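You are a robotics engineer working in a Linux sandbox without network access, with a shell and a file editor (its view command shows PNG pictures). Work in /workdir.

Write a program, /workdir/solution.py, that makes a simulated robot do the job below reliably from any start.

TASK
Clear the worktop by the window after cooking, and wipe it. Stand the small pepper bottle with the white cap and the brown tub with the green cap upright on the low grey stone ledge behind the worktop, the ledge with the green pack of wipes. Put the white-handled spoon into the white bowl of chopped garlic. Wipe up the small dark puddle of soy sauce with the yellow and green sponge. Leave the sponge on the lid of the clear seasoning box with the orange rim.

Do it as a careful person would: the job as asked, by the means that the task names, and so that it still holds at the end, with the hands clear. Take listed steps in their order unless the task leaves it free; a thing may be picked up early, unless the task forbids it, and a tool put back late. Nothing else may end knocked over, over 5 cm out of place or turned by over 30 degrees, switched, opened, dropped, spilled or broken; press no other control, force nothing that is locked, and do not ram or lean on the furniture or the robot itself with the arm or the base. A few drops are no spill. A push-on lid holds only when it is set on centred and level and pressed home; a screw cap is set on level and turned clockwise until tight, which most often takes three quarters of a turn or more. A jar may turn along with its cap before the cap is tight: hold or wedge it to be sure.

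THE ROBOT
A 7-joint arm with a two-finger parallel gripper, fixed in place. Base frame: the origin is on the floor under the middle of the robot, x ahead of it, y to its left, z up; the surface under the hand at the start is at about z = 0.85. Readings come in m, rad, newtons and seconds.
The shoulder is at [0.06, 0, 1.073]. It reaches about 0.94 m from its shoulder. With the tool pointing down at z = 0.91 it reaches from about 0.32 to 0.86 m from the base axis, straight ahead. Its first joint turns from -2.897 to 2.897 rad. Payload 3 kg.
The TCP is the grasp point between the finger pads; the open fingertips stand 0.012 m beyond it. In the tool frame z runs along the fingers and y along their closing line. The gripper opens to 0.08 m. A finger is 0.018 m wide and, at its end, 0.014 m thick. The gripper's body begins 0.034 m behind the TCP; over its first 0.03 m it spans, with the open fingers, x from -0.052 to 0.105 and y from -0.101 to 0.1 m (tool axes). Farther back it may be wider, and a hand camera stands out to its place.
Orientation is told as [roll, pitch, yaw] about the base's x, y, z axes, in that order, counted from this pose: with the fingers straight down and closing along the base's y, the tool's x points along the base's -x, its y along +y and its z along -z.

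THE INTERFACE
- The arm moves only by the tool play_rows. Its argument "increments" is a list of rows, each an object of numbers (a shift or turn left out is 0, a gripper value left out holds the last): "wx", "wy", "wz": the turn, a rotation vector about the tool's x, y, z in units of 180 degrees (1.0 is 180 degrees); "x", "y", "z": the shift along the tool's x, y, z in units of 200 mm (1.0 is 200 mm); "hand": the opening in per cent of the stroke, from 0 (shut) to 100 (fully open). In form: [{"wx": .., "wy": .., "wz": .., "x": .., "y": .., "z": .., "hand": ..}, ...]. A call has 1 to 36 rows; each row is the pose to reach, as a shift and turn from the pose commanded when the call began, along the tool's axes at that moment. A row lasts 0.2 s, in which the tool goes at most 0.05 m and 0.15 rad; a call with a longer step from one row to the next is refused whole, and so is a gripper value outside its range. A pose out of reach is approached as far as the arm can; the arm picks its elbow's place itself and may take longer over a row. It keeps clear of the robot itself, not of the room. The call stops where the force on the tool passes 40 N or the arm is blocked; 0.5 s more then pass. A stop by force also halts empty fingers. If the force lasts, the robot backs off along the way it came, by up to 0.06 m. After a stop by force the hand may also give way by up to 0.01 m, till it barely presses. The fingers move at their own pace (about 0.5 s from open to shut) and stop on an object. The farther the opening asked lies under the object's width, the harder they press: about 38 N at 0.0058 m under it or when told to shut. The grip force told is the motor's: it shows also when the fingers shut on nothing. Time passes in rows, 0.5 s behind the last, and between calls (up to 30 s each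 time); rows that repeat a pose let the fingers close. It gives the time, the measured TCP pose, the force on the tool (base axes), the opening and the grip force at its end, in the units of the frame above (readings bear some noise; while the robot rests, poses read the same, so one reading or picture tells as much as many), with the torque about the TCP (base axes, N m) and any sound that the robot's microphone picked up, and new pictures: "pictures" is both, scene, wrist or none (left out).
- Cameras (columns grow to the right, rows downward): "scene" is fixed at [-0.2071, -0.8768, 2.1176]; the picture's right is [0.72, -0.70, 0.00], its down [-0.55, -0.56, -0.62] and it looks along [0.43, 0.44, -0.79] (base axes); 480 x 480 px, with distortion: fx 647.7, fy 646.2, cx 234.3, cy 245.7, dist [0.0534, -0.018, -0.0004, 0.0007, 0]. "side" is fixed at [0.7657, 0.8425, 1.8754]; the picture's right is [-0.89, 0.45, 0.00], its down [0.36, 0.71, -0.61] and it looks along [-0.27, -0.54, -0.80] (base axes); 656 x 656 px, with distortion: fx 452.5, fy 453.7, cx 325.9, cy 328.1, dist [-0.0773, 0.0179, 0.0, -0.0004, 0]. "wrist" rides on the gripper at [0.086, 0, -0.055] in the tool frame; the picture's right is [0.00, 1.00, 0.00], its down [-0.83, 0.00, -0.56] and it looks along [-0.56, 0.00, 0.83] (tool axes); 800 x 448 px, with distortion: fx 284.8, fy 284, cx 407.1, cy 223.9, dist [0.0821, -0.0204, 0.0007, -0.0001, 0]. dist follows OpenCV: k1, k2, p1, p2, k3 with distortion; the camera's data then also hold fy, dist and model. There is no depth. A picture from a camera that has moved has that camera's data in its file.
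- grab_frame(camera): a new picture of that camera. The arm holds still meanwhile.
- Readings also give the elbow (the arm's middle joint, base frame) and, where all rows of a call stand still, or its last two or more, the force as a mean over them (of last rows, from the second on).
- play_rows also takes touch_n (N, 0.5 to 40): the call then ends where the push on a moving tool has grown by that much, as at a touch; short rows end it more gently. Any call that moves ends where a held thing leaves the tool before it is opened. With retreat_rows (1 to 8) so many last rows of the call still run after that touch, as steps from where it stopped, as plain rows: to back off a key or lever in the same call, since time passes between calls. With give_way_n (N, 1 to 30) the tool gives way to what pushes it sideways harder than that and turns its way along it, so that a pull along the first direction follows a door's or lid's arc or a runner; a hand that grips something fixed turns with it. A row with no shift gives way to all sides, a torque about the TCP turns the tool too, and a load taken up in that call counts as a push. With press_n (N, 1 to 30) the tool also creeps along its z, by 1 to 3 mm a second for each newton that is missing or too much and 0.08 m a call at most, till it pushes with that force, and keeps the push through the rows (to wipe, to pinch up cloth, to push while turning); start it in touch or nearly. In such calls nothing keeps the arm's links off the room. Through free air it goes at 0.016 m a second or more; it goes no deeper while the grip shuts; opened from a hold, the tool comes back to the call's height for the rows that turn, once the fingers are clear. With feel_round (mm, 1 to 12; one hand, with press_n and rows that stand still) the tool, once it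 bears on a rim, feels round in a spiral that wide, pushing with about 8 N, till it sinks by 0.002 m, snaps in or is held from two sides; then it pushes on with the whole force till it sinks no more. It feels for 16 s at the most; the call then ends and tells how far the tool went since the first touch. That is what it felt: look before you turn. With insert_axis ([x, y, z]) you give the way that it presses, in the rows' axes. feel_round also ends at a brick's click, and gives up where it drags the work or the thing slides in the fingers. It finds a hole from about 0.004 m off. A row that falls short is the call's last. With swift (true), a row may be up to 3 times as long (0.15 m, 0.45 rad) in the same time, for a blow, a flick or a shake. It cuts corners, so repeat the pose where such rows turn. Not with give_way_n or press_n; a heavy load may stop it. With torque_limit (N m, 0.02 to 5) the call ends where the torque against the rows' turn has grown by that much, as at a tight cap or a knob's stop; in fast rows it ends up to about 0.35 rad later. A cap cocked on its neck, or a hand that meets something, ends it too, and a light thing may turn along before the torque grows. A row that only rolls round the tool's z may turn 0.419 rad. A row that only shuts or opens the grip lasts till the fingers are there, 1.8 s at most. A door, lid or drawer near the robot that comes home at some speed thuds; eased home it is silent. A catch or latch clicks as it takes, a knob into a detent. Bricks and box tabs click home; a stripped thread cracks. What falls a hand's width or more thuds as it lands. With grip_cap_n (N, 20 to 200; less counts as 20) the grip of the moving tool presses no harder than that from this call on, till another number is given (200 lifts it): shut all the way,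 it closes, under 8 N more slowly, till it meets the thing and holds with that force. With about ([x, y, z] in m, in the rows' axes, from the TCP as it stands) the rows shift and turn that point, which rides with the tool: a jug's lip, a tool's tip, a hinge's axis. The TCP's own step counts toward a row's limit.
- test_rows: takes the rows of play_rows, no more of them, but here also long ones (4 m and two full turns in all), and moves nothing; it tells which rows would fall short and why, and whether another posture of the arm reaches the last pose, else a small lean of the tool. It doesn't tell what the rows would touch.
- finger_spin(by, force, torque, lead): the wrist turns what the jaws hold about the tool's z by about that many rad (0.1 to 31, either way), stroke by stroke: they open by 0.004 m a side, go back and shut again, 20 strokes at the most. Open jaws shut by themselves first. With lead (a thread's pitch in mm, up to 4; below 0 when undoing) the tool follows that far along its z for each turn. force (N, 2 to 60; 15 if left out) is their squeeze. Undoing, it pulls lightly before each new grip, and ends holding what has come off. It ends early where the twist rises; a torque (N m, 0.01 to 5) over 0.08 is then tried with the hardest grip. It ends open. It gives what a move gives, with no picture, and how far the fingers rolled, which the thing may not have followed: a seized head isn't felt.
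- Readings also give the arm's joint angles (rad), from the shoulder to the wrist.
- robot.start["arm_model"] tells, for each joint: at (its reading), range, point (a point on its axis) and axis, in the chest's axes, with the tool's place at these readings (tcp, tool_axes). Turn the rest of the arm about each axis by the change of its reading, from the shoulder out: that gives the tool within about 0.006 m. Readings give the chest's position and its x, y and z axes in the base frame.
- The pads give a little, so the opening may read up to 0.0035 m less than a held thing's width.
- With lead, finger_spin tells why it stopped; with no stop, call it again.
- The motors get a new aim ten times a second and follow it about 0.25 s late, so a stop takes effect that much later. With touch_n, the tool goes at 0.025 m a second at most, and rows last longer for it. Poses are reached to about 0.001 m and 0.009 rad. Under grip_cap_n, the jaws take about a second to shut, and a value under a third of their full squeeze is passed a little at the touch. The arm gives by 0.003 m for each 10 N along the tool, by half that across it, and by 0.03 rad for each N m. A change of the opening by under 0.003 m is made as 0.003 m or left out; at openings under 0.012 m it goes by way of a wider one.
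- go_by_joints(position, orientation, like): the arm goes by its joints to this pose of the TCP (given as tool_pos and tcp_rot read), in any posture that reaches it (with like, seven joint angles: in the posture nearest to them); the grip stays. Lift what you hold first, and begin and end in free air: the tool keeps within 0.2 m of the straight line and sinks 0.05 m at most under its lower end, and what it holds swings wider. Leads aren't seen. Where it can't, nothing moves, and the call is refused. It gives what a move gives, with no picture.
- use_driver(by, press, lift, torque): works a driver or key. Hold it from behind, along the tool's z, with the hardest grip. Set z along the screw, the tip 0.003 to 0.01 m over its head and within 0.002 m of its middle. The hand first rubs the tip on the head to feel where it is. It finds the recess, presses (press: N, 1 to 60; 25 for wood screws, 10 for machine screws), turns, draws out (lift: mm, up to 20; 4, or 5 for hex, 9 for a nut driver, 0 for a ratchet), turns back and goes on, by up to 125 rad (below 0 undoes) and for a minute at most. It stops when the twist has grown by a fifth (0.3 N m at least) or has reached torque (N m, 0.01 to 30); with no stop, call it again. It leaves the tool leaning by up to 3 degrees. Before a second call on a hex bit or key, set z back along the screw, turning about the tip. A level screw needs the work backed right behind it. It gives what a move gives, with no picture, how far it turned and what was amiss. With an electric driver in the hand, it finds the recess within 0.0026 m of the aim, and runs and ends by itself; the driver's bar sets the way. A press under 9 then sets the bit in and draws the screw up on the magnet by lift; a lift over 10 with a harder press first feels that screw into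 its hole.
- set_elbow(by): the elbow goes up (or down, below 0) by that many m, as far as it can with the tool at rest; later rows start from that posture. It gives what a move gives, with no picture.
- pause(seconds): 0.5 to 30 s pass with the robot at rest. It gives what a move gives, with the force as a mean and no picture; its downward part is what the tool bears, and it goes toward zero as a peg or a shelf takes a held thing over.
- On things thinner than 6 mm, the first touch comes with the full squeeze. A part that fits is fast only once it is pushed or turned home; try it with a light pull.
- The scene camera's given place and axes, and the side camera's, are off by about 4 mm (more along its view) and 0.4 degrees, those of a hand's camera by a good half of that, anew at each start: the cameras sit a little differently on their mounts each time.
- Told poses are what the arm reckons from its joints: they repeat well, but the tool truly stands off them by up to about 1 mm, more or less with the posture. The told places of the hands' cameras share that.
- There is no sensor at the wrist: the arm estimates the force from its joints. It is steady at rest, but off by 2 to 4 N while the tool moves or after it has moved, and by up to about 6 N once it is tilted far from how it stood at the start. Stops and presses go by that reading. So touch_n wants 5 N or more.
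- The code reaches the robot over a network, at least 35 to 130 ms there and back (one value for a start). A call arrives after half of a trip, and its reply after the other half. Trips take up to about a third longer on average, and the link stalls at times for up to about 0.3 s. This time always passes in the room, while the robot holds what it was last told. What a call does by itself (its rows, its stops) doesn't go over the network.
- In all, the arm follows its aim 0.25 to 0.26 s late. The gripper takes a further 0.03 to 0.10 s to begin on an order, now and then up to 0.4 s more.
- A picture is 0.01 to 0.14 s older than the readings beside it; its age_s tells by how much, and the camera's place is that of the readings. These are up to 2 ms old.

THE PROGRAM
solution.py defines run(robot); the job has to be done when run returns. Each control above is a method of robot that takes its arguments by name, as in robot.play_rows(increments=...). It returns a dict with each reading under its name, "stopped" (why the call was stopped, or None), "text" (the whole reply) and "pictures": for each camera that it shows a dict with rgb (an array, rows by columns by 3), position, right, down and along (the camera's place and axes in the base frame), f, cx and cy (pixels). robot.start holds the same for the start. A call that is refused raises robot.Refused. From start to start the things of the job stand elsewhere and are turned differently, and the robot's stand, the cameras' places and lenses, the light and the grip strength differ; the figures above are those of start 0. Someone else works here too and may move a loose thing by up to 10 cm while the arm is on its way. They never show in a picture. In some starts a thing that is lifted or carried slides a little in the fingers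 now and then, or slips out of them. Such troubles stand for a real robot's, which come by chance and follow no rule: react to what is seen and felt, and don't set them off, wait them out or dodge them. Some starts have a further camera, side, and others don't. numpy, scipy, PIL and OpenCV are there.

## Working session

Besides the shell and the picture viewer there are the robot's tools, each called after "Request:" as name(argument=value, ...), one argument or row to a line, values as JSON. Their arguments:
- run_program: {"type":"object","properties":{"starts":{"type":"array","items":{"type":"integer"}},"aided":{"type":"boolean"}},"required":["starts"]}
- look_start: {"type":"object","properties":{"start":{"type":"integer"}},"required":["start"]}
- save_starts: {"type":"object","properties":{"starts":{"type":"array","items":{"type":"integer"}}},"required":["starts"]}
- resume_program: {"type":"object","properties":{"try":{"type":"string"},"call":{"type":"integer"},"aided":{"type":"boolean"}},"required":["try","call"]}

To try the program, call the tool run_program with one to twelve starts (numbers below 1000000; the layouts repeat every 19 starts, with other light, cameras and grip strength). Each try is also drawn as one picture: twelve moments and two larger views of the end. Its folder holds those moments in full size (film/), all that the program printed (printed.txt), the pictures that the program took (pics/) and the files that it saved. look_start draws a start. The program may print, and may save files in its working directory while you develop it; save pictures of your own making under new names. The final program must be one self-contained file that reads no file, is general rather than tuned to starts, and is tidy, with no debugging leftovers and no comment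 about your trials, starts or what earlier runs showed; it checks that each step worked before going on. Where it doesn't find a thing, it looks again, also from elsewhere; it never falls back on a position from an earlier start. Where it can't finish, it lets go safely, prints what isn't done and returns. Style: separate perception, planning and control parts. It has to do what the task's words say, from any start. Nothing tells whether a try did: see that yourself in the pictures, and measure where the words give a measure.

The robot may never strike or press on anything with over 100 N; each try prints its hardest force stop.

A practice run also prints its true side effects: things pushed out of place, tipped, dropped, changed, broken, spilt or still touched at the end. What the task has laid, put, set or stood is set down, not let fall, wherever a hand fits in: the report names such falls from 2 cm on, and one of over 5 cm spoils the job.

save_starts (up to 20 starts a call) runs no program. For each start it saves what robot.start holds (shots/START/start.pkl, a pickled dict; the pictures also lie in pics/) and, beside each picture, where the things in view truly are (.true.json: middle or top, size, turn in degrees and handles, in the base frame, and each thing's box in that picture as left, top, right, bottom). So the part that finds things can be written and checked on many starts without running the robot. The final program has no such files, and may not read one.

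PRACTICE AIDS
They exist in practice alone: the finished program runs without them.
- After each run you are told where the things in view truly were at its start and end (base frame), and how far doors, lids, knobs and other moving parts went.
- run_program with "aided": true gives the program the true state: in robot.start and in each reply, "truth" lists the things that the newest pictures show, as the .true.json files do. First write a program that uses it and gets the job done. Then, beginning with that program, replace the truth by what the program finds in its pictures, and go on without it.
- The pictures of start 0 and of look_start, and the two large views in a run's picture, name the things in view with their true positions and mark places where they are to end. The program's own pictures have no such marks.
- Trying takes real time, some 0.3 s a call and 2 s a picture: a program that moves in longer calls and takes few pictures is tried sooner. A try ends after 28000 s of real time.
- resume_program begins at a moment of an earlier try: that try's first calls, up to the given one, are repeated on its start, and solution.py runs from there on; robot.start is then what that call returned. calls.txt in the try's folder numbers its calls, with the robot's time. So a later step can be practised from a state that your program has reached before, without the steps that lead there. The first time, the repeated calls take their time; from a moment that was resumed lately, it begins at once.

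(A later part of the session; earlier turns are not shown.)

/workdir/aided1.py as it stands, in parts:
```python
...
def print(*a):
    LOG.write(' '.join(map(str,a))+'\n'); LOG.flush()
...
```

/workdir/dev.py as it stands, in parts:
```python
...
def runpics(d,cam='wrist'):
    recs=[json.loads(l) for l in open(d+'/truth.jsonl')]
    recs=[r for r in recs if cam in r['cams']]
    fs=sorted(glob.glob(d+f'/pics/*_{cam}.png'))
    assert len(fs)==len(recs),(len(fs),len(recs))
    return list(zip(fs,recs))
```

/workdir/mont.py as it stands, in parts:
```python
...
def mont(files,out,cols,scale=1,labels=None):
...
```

```bash
cd /workdir && ls && cat armlib.py geo.py dev.py mont.py
```

```text
aided1.py
armlib.py
dev.py
geo.py
inhand.py
mont.py
pics
runs
shots
solution.py
st1.py
start0
summ.py
v
import numpy as np
from scipy.spatial.transform import Rotation as Rot
TOOL_DOWN=np.diag([-1.,1.,-1.])
def frame(yaw,pitch=0.,roll=0.):
    return Rot.from_euler('xyz',[roll,pitch,yaw]).as_matrix()@TOOL_DOWN
class Arm:
    def __init__(s,robot):
        s.r=robot; s.last=robot.start; s.truth={}
        s.note(robot.start)
    def note(s,rep):
        s.last=rep
        for t in rep.get('truth',[]) or []: s.truth[t['name']]=t
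        return rep
    @property
    def pos(s): return np.array(s.last['tool_pos'],float)
    @property
    def rot(s):
        r,p,y=s.last['tcp_rot']; return frame(y,p,r)
    def rows(s,poses,hand=None):
        p0,R0=s.pos,s.rot; out=[]
        for p,R in poses:
            d=R0.T@(np.array(p)-p0)/0.2; w=Rot.from_matrix(R0.T@R).as_rotvec()/np.pi
            row=dict(x=float(d[0]),y=float(d[1]),z=float(d[2]),wx=float(w[0]),wy=float(w[1]),wz=float(w[2]))
            if hand is not None: row['hand']=float(hand)
            out.append(row)
        return out
    def path(s,targets,step=0.04,turn=0.13):
        p0,R0=s.pos,s.rot; out=[]
        for p,R in targets:
            p=np.array(p,float); R=R0 if R is None else R
            w=Rot.from_matrix(R0.T@R).as_rotvec()
            n=max(1,int(np.ceil(max(np.linalg.norm(p-p0)/step,np.linalg.norm(w)/turn))))
            for k in range(1,n+1): out.append((p0+(p-p0)*k/n,R0@Rot.from_rotvec(w*k/n).as_matrix()))
            p0,R0=p,R
        return out
    def go(s,*targets,step=0.04,turn=0.13,hand=None,pictures=None,**kw):
        poses=s.path(targets,step,turn)
        while poses:
            n=len(poses) if len(poses)<=36 else 20
            part,poses=poses[:n],poses[n:]
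            if pictures and not poses: kw['pictures']=pictures
            rep=s.note(s.r.play_rows(increments=s.rows(part,hand),**kw))
            if rep['stopped']: break
        return rep
    def grip(s,hand,n=3,**kw):
        return s.note(s.r.play_rows(increments=[dict(hand=float(hand))]*n,**kw))
    def look(s,cam='wrist'):
        return s.note(s.r.grab_frame(camera=cam))['pictures'][cam]
import numpy as np,cv2
def Kmat(p): return np.array([[p['f'],0,p['cx']],[0,p.get('fy',p['f']),p['cy']],[0,0,1.]])
def Rcam(p): return np.array([p['right'],p['down'],p['along']],float)
def project(p,X):
    X=np.asarray(X,float); c=(X-p['position'])@Rcam(p).T
    z=np.maximum(c[...,2],1e-4); x=c[...,0]/z; y=c[...,1]/z
    k1,k2,p1,p2,k3=p['dist']; r2=np.minimum(x*x+y*y,3.5); g=1+k1*r2+k2*r2*r2+k3*r2**3
    return np.stack([p['f']*(x*g+2*p1*x*y+p2*(r2+2*x*x))+p['cx'],p['fy']*(y*g+p1*(r2+2*y*y)+2*p2*x*y)+p['cy']],-1)
def rays(p,uv):
    n=cv2.undistortPointsIter(np.asarray(uv,float).reshape(-1,1,2),Kmat(p),np.asarray(p['dist']),None,None,(3,30,1e-8)).reshape(-1,2)
    d=np.c_[n,np.ones(len(n))]@Rcam(p); return d/np.linalg.norm(d,axis=1,keepdims=True)
def onplane(p,uv,z):
    d=rays(p,uv); return p['position']+d*((z-p['position'][2])/d[:,2])[:,None]
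def tri(ps,uvs):
    A=np.zeros((3,3));b=np.zeros(3)
    for p,uv in zip(ps,uvs):
        d=rays(p,[uv])[0]; M=np.eye(3)-np.outer(d,d); A+=M; b+=M@p['position']
    return np.linalg.solve(A,b)
def ortho(p,o,e1,e2,n1,n2,res):
    a=(np.arange(n1)-n1/2)*res; b=(np.arange(n2)-n2/2)*res
    X=np.asarray(o)+a[None,:,None]*np.asarray(e1)+b[:,None,None]*np.asarray(e2)
    uv=project(p,X).astype(np.float32)
    return cv2.remap(p['rgb'],uv[...,0],uv[...,1],cv2.INTER_CUBIC)
import json,pickle,glob,numpy as np,cv2,os
def truth(s):
    T={}
    for f in glob.glob(f'/workdir/shots/{s}/pics/*.true.json'):
        for t in json.load(open(f))['things']: T[t['name']]=t
    return T
def start(s): return pickle.load(open(f'/workdir/shots/{s}/start.pkl','rb'))
def kframe(T):
    b=T['seasoning box top']; a=np.radians(b['yaw']+90)
    R=np.array([[np.cos(a),-np.sin(a)],[np.sin(a),np.cos(a)]])
    return np.array(b['top'][:2]),R,np.degrees(a)
def loadpic(png):
    p=json.load(open(png[:-4]+'.json'))
    for k in('position','right','down','along','dist'): p[k]=np.array(p[k],float)
    p['rgb']=cv2.imread(png)[:,:,::-1].copy()
    return p
def runpics(d,cam='wrist'):
    recs=[json.loads(l) for l in open(d+'/truth.jsonl')]
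    recs=[r for r in recs if cam in r['cams']]
    fs=sorted(glob.glob(d+f'/pics/*_{cam}.png'))
    assert len(fs)==len(recs),(len(fs),len(recs))
    return list(zip(fs,recs))
import sys,cv2,numpy as np
def mont(files,out,cols,scale=1,labels=None):
    ims=[cv2.imread(f) if isinstance(f,str) else f for f in files]
    h=max(i.shape[0] for i in ims);w=max(i.shape[1] for i in ims)
    rows=(len(ims)+cols-1)//cols
    M=np.zeros((rows*h,cols*w,3),np.uint8)
    for k,i in enumerate(ims):
        i=i.copy()
        cv2.putText(i,str(labels[k] if labels else k),(5,20),0,0.7,(0,255,255),2)
        M[k//cols*h:k//cols*h+i.shape[0],k%cols*w:k%cols*w+i.shape[1]]=i
    if scale!=1: M=cv2.resize(M,None,fx=scale,fy=scale,interpolation=cv2.INTER_AREA if scale<1 else cv2.INTER_CUBIC)
    cv2.imwrite(out,M)
```

```bash
cd /workdir && cat aided1.py && cat st1.py
```

```text
import numpy as np
from scipy.spatial.transform import Rotation as Rot
LOG=open('log.txt','w')
def print(*a):
    LOG.write(' '.join(map(str,a))+'\n'); LOG.flush()
import json
TOOL_DOWN=np.diag([-1.,1.,-1.])
def frame(yaw,pitch=0.,roll=0.):
    return Rot.from_euler('xyz',[roll,pitch,yaw]).as_matrix()@TOOL_DOWN
class Arm:
    def __init__(s,robot):
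        s.r=robot; s.last=robot.start; s.truth={}
        s.note(robot.start)
    def note(s,rep):
        s.last=rep
        for t in rep.get('truth',[]) or []:
            o=s.truth.get(t['name'])
            if o and 'centre' in o and 'lid' not in t['name'] and np.linalg.norm(np.array(o['centre'])-t['centre'])>0.003 and np.linalg.norm(np.array(t['centre'])-rep['tool_pos'])>0.06: print('   MOVED',rep['t'],t['name'],o['centre'],t['centre'],t.get('tilt'),'hand',rep['tool_pos'])
            s.truth[t['name']]=t
        if rep.get('pictures'):
            with open('truth.jsonl','a') as f: f.write(json.dumps(dict(t=rep['t'],cams={c:np.array(p['position']).tolist() for c,p in rep['pictures'].items()},w=rep['grip_width'],pos=list(rep['tool_pos']),rot=list(rep['tcp_rot']),truth=rep.get('truth')))+'\n')
        if rep['stopped'] and 'as much as was asked' not in rep['stopped']: print('   STOP',rep['t'],rep['tool_pos'],rep['stopped'])
        for l in rep['text'].split('\n'):
            if 'sound' in l or 'heard' in l: print('   SOUND',rep['t'],l)
        return rep
    @property
    def pos(s): return np.array(s.last['tool_pos'],float)
    @property
    def rot(s):
        r,p,y=s.last['tcp_rot']; return frame(y,p,r)
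    def rows(s,poses,hand=None):
        p0,R0=s.pos,s.rot; out=[]
        for p,R in poses:
            d=R0.T@(np.array(p)-p0)/0.2; w=Rot.from_matrix(R0.T@R).as_rotvec()/np.pi
            row=dict(x=float(d[0]),y=float(d[1]),z=float(d[2]),wx=float(w[0]),wy=float(w[1]),wz=float(w[2]))
            if hand is not None: row['hand']=float(hand)
            out.append(row)
        return out
    def path(s,targets,step=0.04,turn=0.13):
        p0,R0=s.pos,s.rot; out=[]
        for p,R in targets:
            p=np.array(p,float); R=R0 if R is None else R
            w=Rot.from_matrix(R0.T@R).as_rotvec()
            n=max(1,int(np.ceil(max(np.linalg.norm(p-p0)/step,np.linalg.norm(w)/turn))))
            for k in range(1,n+1): out.append((p0+(p-p0)*k/n,R0@Rot.from_rotvec(w*k/n).as_matrix()))
            p0,R0=p,R
        return out
    def go(s,*targets,step=0.04,turn=0.13,hand=None,pictures=None,**kw):
        poses=s.path(targets,step,turn)
        while poses:
            n=len(poses) if len(poses)<=36 else 20
            part,poses=poses[:n],poses[n:]
            if pictures and not poses: kw['pictures']=pictures
            rep=s.note(s.r.play_rows(increments=s.rows(part,hand),**kw))
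            if rep['stopped']: break
        return rep
    def grip(s,hand,n=3,**kw):
        return s.note(s.r.play_rows(increments=[dict(hand=float(hand))]*n,**kw))
    def look(s,cam='wrist'):
        return s.note(s.r.grab_frame(camera=cam))['pictures'][cam]
import numpy as np,cv2
def Kmat(p): return np.array([[p['f'],0,p['cx']],[0,p.get('fy',p['f']),p['cy']],[0,0,1.]])
def Rcam(p): return np.array([p['right'],p['down'],p['along']],float)
def project(p,X):
    X=np.asarray(X,float); c=(X-p['position'])@Rcam(p).T
    z=np.maximum(c[...,2],1e-4); x=c[...,0]/z; y=c[...,1]/z
    k1,k2,p1,p2,k3=p['dist']; r2=np.minimum(x*x+y*y,3.5); g=1+k1*r2+k2*r2*r2+k3*r2**3
    return np.stack([p['f']*(x*g+2*p1*x*y+p2*(r2+2*x*x))+p['cx'],p['fy']*(y*g+p1*(r2+2*y*y)+2*p2*x*y)+p['cy']],-1)
def rays(p,uv):
    n=cv2.undistortPointsIter(np.asarray(uv,float).reshape(-1,1,2),Kmat(p),np.asarray(p['dist']),None,None,(3,30,1e-8)).reshape(-1,2)
    d=np.c_[n,np.ones(len(n))]@Rcam(p); return d/np.linalg.norm(d,axis=1,keepdims=True)
def onplane(p,uv,z):
    d=rays(p,uv); return p['position']+d*((z-p['position'][2])/d[:,2])[:,None]
def tri(ps,uvs):
    A=np.zeros((3,3));b=np.zeros(3)
    for p,uv in zip(ps,uvs):
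        d=rays(p,[uv])[0]; M=np.eye(3)-np.outer(d,d); A+=M; b+=M@p['position']
    return np.linalg.solve(A,b)
def ortho(p,o,e1,e2,n1,n2,res):
    a=(np.arange(n1)-n1/2)*res; b=(np.arange(n2)-n2/2)*res
    X=np.asarray(o)+a[None,:,None]*np.asarray(e1)+b[:,None,None]*np.asarray(e2)
    uv=project(p,X).astype(np.float32)
    return cv2.remap(p['rgb'],uv[...,0],uv[...,1],cv2.INTER_CUBIC)
from scipy import ndimage as ndi
def puddle(p,c,e1,e2):
    im=ortho(p,[c[0],c[1],0.85],e1,e2,160,240,0.001).astype(np.float32).mean(2)
    m=im<0.68*np.median(im)
    m=ndi.binary_fill_holes(ndi.binary_opening(m,iterations=2))
    L,n=ndi.label(m); best=None
    for i in range(1,n+1):
        ys,xs=np.nonzero(L==i)
        if xs.min()==0 or ys.min()==0 or xs.max()==159 or ys.max()==239: continue
        if best is None or len(xs)>len(best[0]): best=(xs,ys)
    if best is None: return None
    xs,ys=best; print('puddle area',len(xs),np.ptp(xs),np.ptp(ys))
    return np.array([c[0],c[1],0.85])+(xs.mean()-80)*0.001*np.array(e1)+(ys.mean()-120)*0.001*np.array(e2)
def run(robot):
    a=Arm(robot)
    b=a.truth['seasoning box top']; h=np.radians(b['yaw']+90); o=np.array(b['top'][:2])
    K=lambda u,v,z: np.array([o[0]+u*np.cos(h)-v*np.sin(h),o[1]+u*np.sin(h)+v*np.cos(h),z])
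    U=K(1,0,0)-K(0,0,0); V=K(0,1,0)-K(0,0,0)
    def st(m):
        r=a.last; print(m,r['t'],r['tool_pos'],'F',r['contact_force'],'w',r['grip_width'],r['grip_force'],(r['stopped'] or '')[:60])
    def T(n): 
        t=a.truth[n]; print('   T',n[:12],t.get('centre'),t.get('yaw'),t.get('tilt'),t.get('foot_top_z'),t.get('top_z')); return t
    P=lambda c,z:[c[0],c[1],z]
    def near(y,p):
        m=np.arctan2(p[1],p[0])+0.78; return m+(y-m+np.pi)%(2*np.pi)-np.pi
    def turn(p,y,**kw):
        y0=near(a.last['tcp_rot'][2],a.pos); y=near(y,p); p0=a.pos
        return a.go(*[(p0+(np.array(p)-p0)*k/4,frame(y0+(y-y0)*k/4)) for k in range(1,5)],**kw)
    az=np.arctan2(o[1],o[0])
    a.go((P(a.pos,1.25),None))
    for da in (0.5,0.25,0,-0.25,-0.5,-0.75,-1.0):
        y=az+da; turn([0.42*np.cos(y),0.42*np.sin(y),1.25],y*0.5+h*0.5,pictures='wrist')
    turn([0.42*np.cos(az),0.42*np.sin(az),1.2],h)
    for n,zg,spot in [('white pepper bottle',0.934,(0.2,0.015)),('chicken powder tub',0.917,(0.2,0.28))]:
        c=T(n)['centre']; R=frame(h+(np.pi/2 if 'pepper' in n else 0))
        a.go((P(a.pos,1.12),None),(P(c,1.12),R),(P(c,1.04),R),hand=100,pictures='wrist')
        c=T(n)['centre']
        a.go((P(c,1.04),R),(P(c,zg),R),step=0.02,pictures='wrist'); st('down'); T(n)
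        a.grip(0,2); st('shut')
        a.go((P(c,1.08),R),step=0.02,pictures='wrist'); st('lift'); T(n)
        s=K(*spot,0)
        a.go((P(s,1.08),frame(h)),(P(s,zg+0.035+0.025),frame(h)),step=0.03,pictures='wrist'); st('over'); T(n)
        a.go((P(s,zg+0.035-0.01),None),step=0.004,touch_n=6); st('touch')
        a.grip(100,2); st('open')
        a.go((P(s,1.07),None),pictures='wrist'); T(n)
    n='white-handled spoon'
    t=T(n); c=np.array(t['centre']); y=np.radians(t['yaw']); d=np.array([np.cos(y),np.sin(y),0])
    R=frame(y); g=c-0.045*d
    a.go((P(a.pos,1.1),None)); turn(P(g,1.1),y,pictures='wrist'); a.go((P(g,1.02),R),hand=50,pictures='wrist'); t=T(n)
    c=np.array(t['centre']); y=np.radians(t['yaw']); d=np.array([np.cos(y),np.sin(y),0]); R=frame(y); g=c-0.045*d; t0=np.radians(t['tilt'])
    a.go((P(g,1.02),R),(P(g,0.947),R),step=0.015,pictures='wrist'); st('down'); T(n)
    a.grip(0,2); st('shut')
    a.go((P(g,1.03),R),step=0.02,pictures='wrist'); st('lift'); T(n)
    c=np.array(T('white bowl')['centre'])
    yy=h+np.radians(-75); d=np.array([np.cos(yy),np.sin(yy),0]); tilt=np.radians(19)
    R=frame(yy,tilt-t0)
    tip=c+0.060*d; tip[2]=0.882
    g=tip-0.15*(d*np.cos(tilt)-np.array([0,0,np.sin(tilt)]))+np.array([0,0,0.007])
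    turn(P(g,1.04),yy); a.go((P(g,1.02),R),pictures='wrist'); T(n);T('white bowl')
    a.go((g+[0,0,0.01],R),step=0.02); 
    a.go((g,R),step=0.004,touch_n=6,pictures='wrist'); T(n);st('in')
    a.grip(40,3,pictures='wrist'); T(n); st('open')
    a.go((P(g,1.1),R),pictures='wrist'); t=T(n); print('rel',np.array(t['centre'])-T('white bowl')['centre'])
    p=turn(K(-0.06,-0.48,1.08),h,pictures='wrist')['pictures']['wrist']
    q=puddle(p,K(-0.07,-0.48,0),U,V); print('puddle',q,(q[:2]-o)@U[:2],(q[:2]-o)@V[:2])
    n='sponge'
    c=T(n)['centre']; a.go((P(c,1.08),None),pictures='wrist')
    t=T(n); c=np.array(t['centre']); k=np.array(t['corners'])[:,:2]; e=max([k[1]-k[0],k[2]-k[1]],key=np.linalg.norm); y=np.arctan2(e[1],e[0])
    y=h+(y-h+np.pi/4)%np.pi-np.pi/4; R=frame(y)
    turn(P(c,1.08),y); a.go((P(c,0.98),R),hand=100,pictures='wrist'); T(n)
    a.go((P(c,0.873),R),step=0.02); st('down')
    a.grip(50,3); st('shut')
    a.go((P(c,0.97),R),step=0.02,pictures='wrist'); st('lift'); T(n)
    R=frame(h+np.pi/2)
    for k in range(2):
        s=q-0.08*V
        turn(P(s,0.97),h+np.pi/2); a.go((P(s,0.88),R),step=0.02)
        a.go((P(s,0.865),R),step=0.003,touch_n=5); st('touch'); z=a.pos[2]
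        a.go((P(q+0.03*V,z),R),step=0.01,press_n=6,pictures='wrist'); st('wiped'); T(n)
        a.go((P(a.pos,0.97),R),(P(q,1.0),R),step=0.02)
        turn(P(q+0.05*U,1.03),h,pictures='wrist'); T(n)
    turn(K(0,0,1.04),h); a.go((K(0,0,0.97),None),step=0.02); a.go((K(0,0,0.945),None),step=0.003,touch_n=5); st('touch')
    a.grip(100,3); a.go((K(0,0,1.1),None),step=0.02,pictures='wrist'); T(n)
from dev import *; from geo import *; from mont import *
import sys,time
from scipy import ndimage as ndi
def fingermask(shape):
    m=np.ones(shape[:2],np.uint8)
    cv2.fillPoly(m,[np.array([(240,296),(310,296),(312,385),(225,448),(90,448)]),np.array([(574,296),(504,296),(502,385),(590,448),(725,448)])],0)
    return m
def sweep(ref,others,zs):
    h,w=ref['rgb'].shape[:2]
    uv=np.stack(np.meshgrid(np.arange(0,w,2)+.5,np.arange(0,h,2)+.5),-1)
    d=rays(ref,uv.reshape(-1,2)).reshape(h//2,w//2,3).astype(np.float32)
    def prep(p):
        g=np.log(cv2.GaussianBlur(p['rgb'].astype(np.float32),(0,0),1.0)+8); return g-cv2.GaussianBlur(g,(0,0),5)
    G=cv2.resize(prep(ref),(w//2,h//2),interpolation=cv2.INTER_AREA); ok=cv2.resize(fingermask((h,w)),(w//2,h//2))>0
    box=lambda a:cv2.blur(a,(5,5))
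    gg=box((G*G).sum(2)); O=[prep(o) for o in others]; M=fingermask((h,w))
    S=np.zeros((len(zs),len(others),h//2,w//2),np.float32)
    for i,z in enumerate(zs):
        X=ref['position'].astype(np.float32)+d*z
        for j,o in enumerate(others):
            q=project(o,X).astype(np.float32)
            W=cv2.remap(O[j],q[...,0],q[...,1],cv2.INTER_LINEAR); m=cv2.remap(M,q[...,0],q[...,1],cv2.INTER_NEAREST)
            S[i,j]=np.where(m>0,box((G*W).sum(2))/np.sqrt((gg+3e-4)*(box((W*W).sum(2))+3e-4)),0)
    S=np.sort(S,1)[:,-2:].mean(1)
    k=S.argmax(0); best=S.max(0)
    far=np.abs(np.arange(len(zs))[:,None,None]-k)>3
    second=np.where(far,S,-1).max(0)
    good=ok&(best>0.75)&(second<best-0.12)&(k>0)&(k<len(zs)-1)
    return (ref['position']+d*zs[k][...,None]),good
ims=[]
for s in map(int,sys.argv[1:]):
    rp=runpics(f'runs/006_start{s}'); P=[loadpic(f) for f,r in rp[1:8]]
    o,R,a=kframe(truth(s)); U=np.r_[R[:,0],0];V=np.r_[R[:,1],0]
    c=np.r_[o,0.885]+0.15*U-0.15*V
    st=[]
    for p in P:
        im=ortho(p,c,V,U,750,400,0.002).astype(np.float32); m=ortho(dict(p,rgb=fingermask(p['rgb'].shape)),c,V,U,750,400,0.002)
        im/=np.median(im[m>0],0)/100; im[m==0]=np.nan; st.append(im)
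    ims.append(np.clip(np.nan_to_num(np.nanmedian(st,0)),0,255).astype(np.uint8)[:,:,::-1])
    t=time.time(); H=np.zeros((200,375)); N=np.zeros((200,375))
    zs=1/np.linspace(1/0.2,1/1.0,110)
    pts=[]
    for i in range(7):
        X,g=sweep(P[i],[P[j] for j in range(i-2,i+3) if j!=i and 0<=j<7],zs); pts.append(X[g])
    from scipy.spatial import cKDTree
    keep=[]
    for i in range(7):
        T=cKDTree(np.concatenate(pts[:i]+pts[i+1:])); dd,_=T.query(pts[i],k=3); keep.append(pts[i][dd[:,2]<0.007])
    X=np.concatenate(keep); print(time.time()-t,len(X))
    iu=((X-c)@U/0.004+100).astype(int); iv=((X-c)@V/0.004+187).astype(int); k=(iu>=0)&(iu<200)&(iv>=0)&(iv<375)
    np.maximum.at(H,(iu[k],iv[k]),X[k,2])
    v=cv2.applyColorMap(np.clip((H-0.82)/0.3*255,0,255).astype(np.uint8),cv2.COLORMAP_JET); v[H==0]=0
    ims.append(cv2.resize(v,None,fx=2,fy=2,interpolation=0))
mont(ims,'v/a.png',2)
```

```bash
cd /workdir && cat solution.py && ls runs runs/007_start12 runs/007_start12/pics | head -150
```

```text
import numpy as np
from scipy.spatial.transform import Rotation as Rot
LOG=open('log.txt','w')
def print(*a):
    LOG.write(' '.join(map(str,a))+'\n'); LOG.flush()
import json
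TOOL_DOWN=np.diag([-1.,1.,-1.])
def frame(yaw,pitch=0.,roll=0.):
    return Rot.from_euler('xyz',[roll,pitch,yaw]).as_matrix()@TOOL_DOWN
class Arm:
    def __init__(s,robot):
        s.r=robot; s.last=robot.start; s.truth={}
        s.note(robot.start)
    def note(s,rep):
        s.last=rep
        for t in rep.get('truth',[]) or []:
            o=s.truth.get(t['name'])
            if o and 'centre' in o and 'lid' not in t['name'] and np.linalg.norm(np.array(o['centre'])-t['centre'])>0.003 and np.linalg.norm(np.array(t['centre'])-rep['tool_pos'])>0.06: print('   MOVED',rep['t'],t['name'],o['centre'],t['centre'],t.get('tilt'),'hand',rep['tool_pos'])
            s.truth[t['name']]=t
        if rep.get('pictures'):
            with open('truth.jsonl','a') as f: f.write(json.dumps(dict(t=rep['t'],cams={c:np.array(p['position']).tolist() for c,p in rep['pictures'].items()},w=rep['grip_width'],pos=list(rep['tool_pos']),rot=list(rep['tcp_rot']),truth=rep.get('truth')))+'\n')
        if rep['stopped'] and 'as much as was asked' not in rep['stopped']: print('   STOP',rep['t'],rep['tool_pos'],rep['stopped'])
        for l in rep['text'].split('\n'):
            if 'sound' in l or 'heard' in l: print('   SOUND',rep['t'],l)
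        return rep
    @property
    def pos(s): return np.array(s.last['tool_pos'],float)
    @property
    def rot(s):
        r,p,y=s.last['tcp_rot']; return frame(y,p,r)
    def rows(s,poses,hand=None):
        p0,R0=s.pos,s.rot; out=[]
        for p,R in poses:
            d=R0.T@(np.array(p)-p0)/0.2; w=Rot.from_matrix(R0.T@R).as_rotvec()/np.pi
            row=dict(x=float(d[0]),y=float(d[1]),z=float(d[2]),wx=float(w[0]),wy=float(w[1]),wz=float(w[2]))
            if hand is not None: row['hand']=float(hand)
            out.append(row)
        return out
    def path(s,targets,step=0.04,turn=0.13):
        p0,R0=s.pos,s.rot; out=[]
        for p,R in targets:
            p=np.array(p,float); R=R0 if R is None else R
            w=Rot.from_matrix(R0.T@R).as_rotvec()
            n=max(1,int(np.ceil(max(np.linalg.norm(p-p0)/step,np.linalg.norm(w)/turn))))
            for k in range(1,n+1): out.append((p0+(p-p0)*k/n,R0@Rot.from_rotvec(w*k/n).as_matrix()))
            p0,R0=p,R
        return out
    def go(s,*targets,step=0.04,turn=0.13,hand=None,pictures=None,**kw):
        poses=s.path(targets,step,turn)
        while poses:
            n=len(poses) if len(poses)<=36 else 20
            part,poses=poses[:n],poses[n:]
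            if pictures and not poses: kw['pictures']=pictures
            rep=s.note(s.r.play_rows(increments=s.rows(part,hand),**kw))
            if rep['stopped']: break
        return rep
    def grip(s,hand,n=3,**kw):
        return s.note(s.r.play_rows(increments=[dict(hand=float(hand))]*n,**kw))
    def look(s,cam='wrist'):
        return s.note(s.r.grab_frame(camera=cam))['pictures'][cam]
import numpy as np,cv2
def Kmat(p): return np.array([[p['f'],0,p['cx']],[0,p.get('fy',p['f']),p['cy']],[0,0,1.]])
def Rcam(p): return np.array([p['right'],p['down'],p['along']],float)
def project(p,X):
    X=np.asarray(X,float); c=(X-p['position'])@Rcam(p).T
    z=np.maximum(c[...,2],1e-4); x=c[...,0]/z; y=c[...,1]/z
    k1,k2,p1,p2,k3=p['dist']; r2=np.minimum(x*x+y*y,3.5); g=1+k1*r2+k2*r2*r2+k3*r2**3
    return np.stack([p['f']*(x*g+2*p1*x*y+p2*(r2+2*x*x))+p['cx'],p['fy']*(y*g+p1*(r2+2*y*y)+2*p2*x*y)+p['cy']],-1)
def rays(p,uv):
    n=cv2.undistortPointsIter(np.asarray(uv,float).reshape(-1,1,2),Kmat(p),np.asarray(p['dist']),None,None,(3,30,1e-8)).reshape(-1,2)
    d=np.c_[n,np.ones(len(n))]@Rcam(p); return d/np.linalg.norm(d,axis=1,keepdims=True)
def onplane(p,uv,z):
    d=rays(p,uv); return p['position']+d*((z-p['position'][2])/d[:,2])[:,None]
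def tri(ps,uvs):
    A=np.zeros((3,3));b=np.zeros(3)
    for p,uv in zip(ps,uvs):
        d=rays(p,[uv])[0]; M=np.eye(3)-np.outer(d,d); A+=M; b+=M@p['position']
    return np.linalg.solve(A,b)
def ortho(p,o,e1,e2,n1,n2,res):
    a=(np.arange(n1)-n1/2)*res; b=(np.arange(n2)-n2/2)*res
    X=np.asarray(o)+a[None,:,None]*np.asarray(e1)+b[:,None,None]*np.asarray(e2)
    uv=project(p,X).astype(np.float32)
    return cv2.remap(p['rgb'],uv[...,0],uv[...,1],cv2.INTER_CUBIC)
from scipy import ndimage as ndi
def puddle(p,c,e1,e2):
    im=ortho(p,[c[0],c[1],0.85],e1,e2,160,240,0.001).astype(np.float32).mean(2)
    m=im<0.68*np.median(im)
    m=ndi.binary_fill_holes(ndi.binary_opening(m,iterations=2))
    L,n=ndi.label(m); best=None
    for i in range(1,n+1):
        ys,xs=np.nonzero(L==i)
        if xs.min()==0 or ys.min()==0 or xs.max()==159 or ys.max()==239: continue
        if best is None or len(xs)>len(best[0]): best=(xs,ys)
    if best is None: return None
    xs,ys=best; print('puddle area',len(xs),np.ptp(xs),np.ptp(ys))
    return np.array([c[0],c[1],0.85])+(xs.mean()-80)*0.001*np.array(e1)+(ys.mean()-120)*0.001*np.array(e2)

def run(robot):
    a=Arm(robot)
    P=lambda c,z:[c[0],c[1],z]
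    def near(y,p):
        m=np.arctan2(p[1],p[0])+0.78; return m+(y-m+np.pi)%(2*np.pi)-np.pi
    def turn(p,y,**kw):
        y0=near(a.last['tcp_rot'][2],a.pos); y=near(y,p); p0=a.pos; L=[]
        for k in range(1,7):
            q=p0+(np.array(p)-p0)*k/6; r=np.hypot(*q[:2]); q[:2]*=max(1,0.33/r); L.append((q,frame(y0+(y-y0)*k/6)))
        return a.go(*L,**kw)
    p=a.pos; p[:2]*=0.36/np.hypot(*p[:2]); a.go((P(p,1.25),None))
    for k,y in enumerate(np.linspace(-1.1,1.5,11)):
        r=0.33+0.05*(k%2); turn([r*np.cos(y),r*np.sin(y),1.27],y,pictures='wrist')
    T=a.truth
    for n,top in [('white pepper bottle',0.959),('chicken powder tub',0.943),('white-handled spoon',0.945),('white bowl',0.918),('sponge',0.882)]:
        c=np.array(T[n]['centre']); y=np.arctan2(c[1],c[0]); f=np.array([np.cos(y),np.sin(y),0]); l=np.array([-f[1],f[0],0])
        for off in (-0.01*f+0.045*l,-0.01*f-0.045*l,0.05*f):
            turn(P(c+off,1.16),y,pictures='wrist')
        c=np.array(T[n]['centre'])
        b=T['seasoning box top']; h=np.radians(b['yaw']+90)
        y={'white-handled spoon':np.radians(T[n].get('yaw',0)),'sponge':h+0.5,'white pepper bottle':h+np.pi/2}.get(n,y)
        if 'spoon' in n: c-=0.045*np.array([np.cos(y),np.sin(y),0])
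        turn(P(c,1.16),y); a.go((P(c,top+0.05),None),pictures='wrist'); print(n,a.last['joint angles'],a.last['tcp_rot'],y); a.go((P(c,1.16),None))
runs:
003_start0
003_start8
004_start0
005_start0
005_start5
006_start1
006_start10
006_start11
006_start2
006_start3
006_start4
006_start6
006_start7
006_start8
006_start9
007_start12
007_start13
007_start14
007_start15
007_start16
007_start17
007_start18
007_start19
007_start21
007_start22
007_start26
007_start29

runs/007_start12:
calls.txt
film
film.png
log.txt
pics
printed.txt
solution.py
truth.jsonl

runs/007_start12/pics:
000_scene.json
000_scene.png
000_side.json
000_side.png
000_wrist.json
000_wrist.png
002_wrist.json
002_wrist.png
004_wrist.json
004_wrist.png
005_wrist.json
005_wrist.png
006_wrist.json
006_wrist.png
008_wrist.json
008_wrist.png
009_wrist.json
009_wrist.png
010_wrist.json
010_wrist.png
012_wrist.json
012_wrist.png
013_wrist.json
013_wrist.png
014_wrist.json
014_wrist.png
016_wrist.json
016_wrist.png
017_wrist.json
017_wrist.png
019_wrist.json
019_wrist.png
020_wrist.json
020_wrist.png
023_wrist.json
023_wrist.png
025_wrist.json
025_wrist.png
027_wrist.json
027_wrist.png
028_wrist.json
028_wrist.png
031_wrist.json
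031_wrist.png
033_wrist.json
033_wrist.png
034_wrist.json
034_wrist.png
036_wrist.json
036_wrist.png
038_wrist.json
038_wrist.png
041_wrist.json
041_wrist.png
043_wrist.json
043_wrist.png
044_wrist.json
044_wrist.png
047_wrist.json
047_wrist.png
049_wrist.json
049_wrist.png
051_wrist.json
051_wrist.png
052_wrist.json
052_wrist.png
055_wrist.json
055_wrist.png
```

```bash
cd /workdir && python -c "
from dev import *; from mont import *
rp=runpics('runs/007_start12')
mont([f for f,r in rp[:12]],'v/a.png',3,0.62)
mont([f for f,r in rp[12:32]],'v/b.png',4,0.6)
import json; print(json.dumps(rp[5][1]['truth'])[:3500])
"; cat runs/007_start12/log.txt
```

```text
[{"name": "white pepper bottle", "centre": [0.41, 0.09, 0.903], "size": [0.046, 0.046, 0.106], "yaw": -90.0, "tilt": 0, "foot_top_z": [0.85, 0.956]}, {"name": "stone ledge", "top": [0.69, 0.43, 0.885], "size": [1.04, 0.3], "yaw": -90.0}, {"name": "chicken powder tub", "centre": [0.319, 0.43, 0.895], "size": [0.055, 0.055, 0.09], "yaw": -12.0, "tilt": 0, "foot_top_z": [0.85, 0.94]}, {"name": "white-handled spoon", "centre": [0.413, 0.247, 0.934], "size": [0.21, 0.039, 0.015], "yaw": 112.0, "tilt": 11, "foot_top_z": [0.906, 0.962]}, {"name": "white bowl", "centre": [0.362, -0.04, 0.884], "size": [0.158, 0.158, 0.068], "yaw": -96.0, "tilt": 0, "foot_top_z": [0.85, 0.918]}, {"name": "sponge", "centre": [0.315, -0.431, 0.866], "corners": [[0.369, -0.426, 0.867], [0.29, -0.383, 0.853], [0.261, -0.436, 0.867], [0.34, -0.479, 0.879]], "top_z": 0.882}, {"name": "seasoning box top", "top": [0.386, 0.206, 0.932], "size": [0.116, 0.14], "yaw": -90.0}, {"name": "lid", "centre": [0.632, -0.046, 1.111], "size": [0.033, 0.033, 0.02], "yaw": -125.0, "tilt": 0, "foot_top_z": [1.101, 1.121]}, {"name": "lid", "centre": [0.41, 0.09, 0.951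], "size": [0.039, 0.039, 0.016], "yaw": -90.0, "tilt": 0, "foot_top_z": [0.943, 0.959]}, {"name": "lid", "centre": [0.554, 0.134, 0.973], "size": [0.049, 0.049, 0.022], "yaw": -90.0, "tilt": 0, "foot_top_z": [0.962, 0.984]}, {"name": "seasoning box lid", "centre": [0.386, 0.206, 0.93], "handles": [[0.471, 0.166, 0.93]], "moves": "turns", "axis": [0.0, -1.0, 0.0], "pivot": [0.3, 0.206, 0.928], "now": -0.0, "shut_open": [0.0, 105.0]}, {"name": "soy sauce bottle", "centre": [0.632, -0.046, 1.001], "size": [0.068, 0.068, 0.233], "yaw": -125.0, "tilt": 0, "foot_top_z": [0.885, 1.118]}, {"name": "light switch rocker", "centre": [0.601, -0.156, 0.967], "handles": [[0.601, -0.156, 0.947]], "moves": "turns", "axis": [0.0, -1.0, 0.0], "pivot": [0.602, -0.156, 0.967], "now": 7.0, "shut_open": [-7.0, 7.0]}, {"name": "seasoning box clasp", "centre": [0.484, 0.206, 0.935], "handles": [[0.497, 0.206, 0.936]], "moves": "turns", "axis": [0.0, -1.0, 0.0], "pivot": [0.473, 0.206, 0.931], "now": 88.0, "shut_open": [0.0, 90.0]}, {"name": "salt cup", "centre": [0.343, 0.174, 0.889], "size": [0.057, 0.07, 0.07], "yaw": -90.0, "tilt": 0, "foot_top_z": [0.854, 0.923]}, {"name": "five-spice jar", "centre": [0.554, 0.134, 0.933], "size": [0.056, 0.056, 0.096], "yaw": -90.0, "tilt": 0, "foot_top_z": [0.885, 0.981]}]
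white pepper bottle [1.517, -1.244, -1.131, 2.644, -1.037, 1.48, -0.501] [-0.002, 0.0, 1.569] 1.5707963267948966
chicken powder tub [2.1, -0.075, -1.068, 2.328, -0.084, 0.848, 0.154] [0.003, -0.002, 0.934] 0.9325249051021628
white-handled spoon [1.885, -1.012, -1.264, 2.494, -1.0, 1.299, -0.709] [-0.003, 0.001, 1.955] 1.9547687622336491
white bowl [0.855, -1.134, -1.07, 2.873, -0.983, 1.274, 0.721] [0.0, -0.002, -0.11] -0.11005079310996903
sponge [0.674, -1.447, -1.457, 2.265, -1.407, 1.574, -0.702] [-0.005, -0.002, 0.508] 0.5
```

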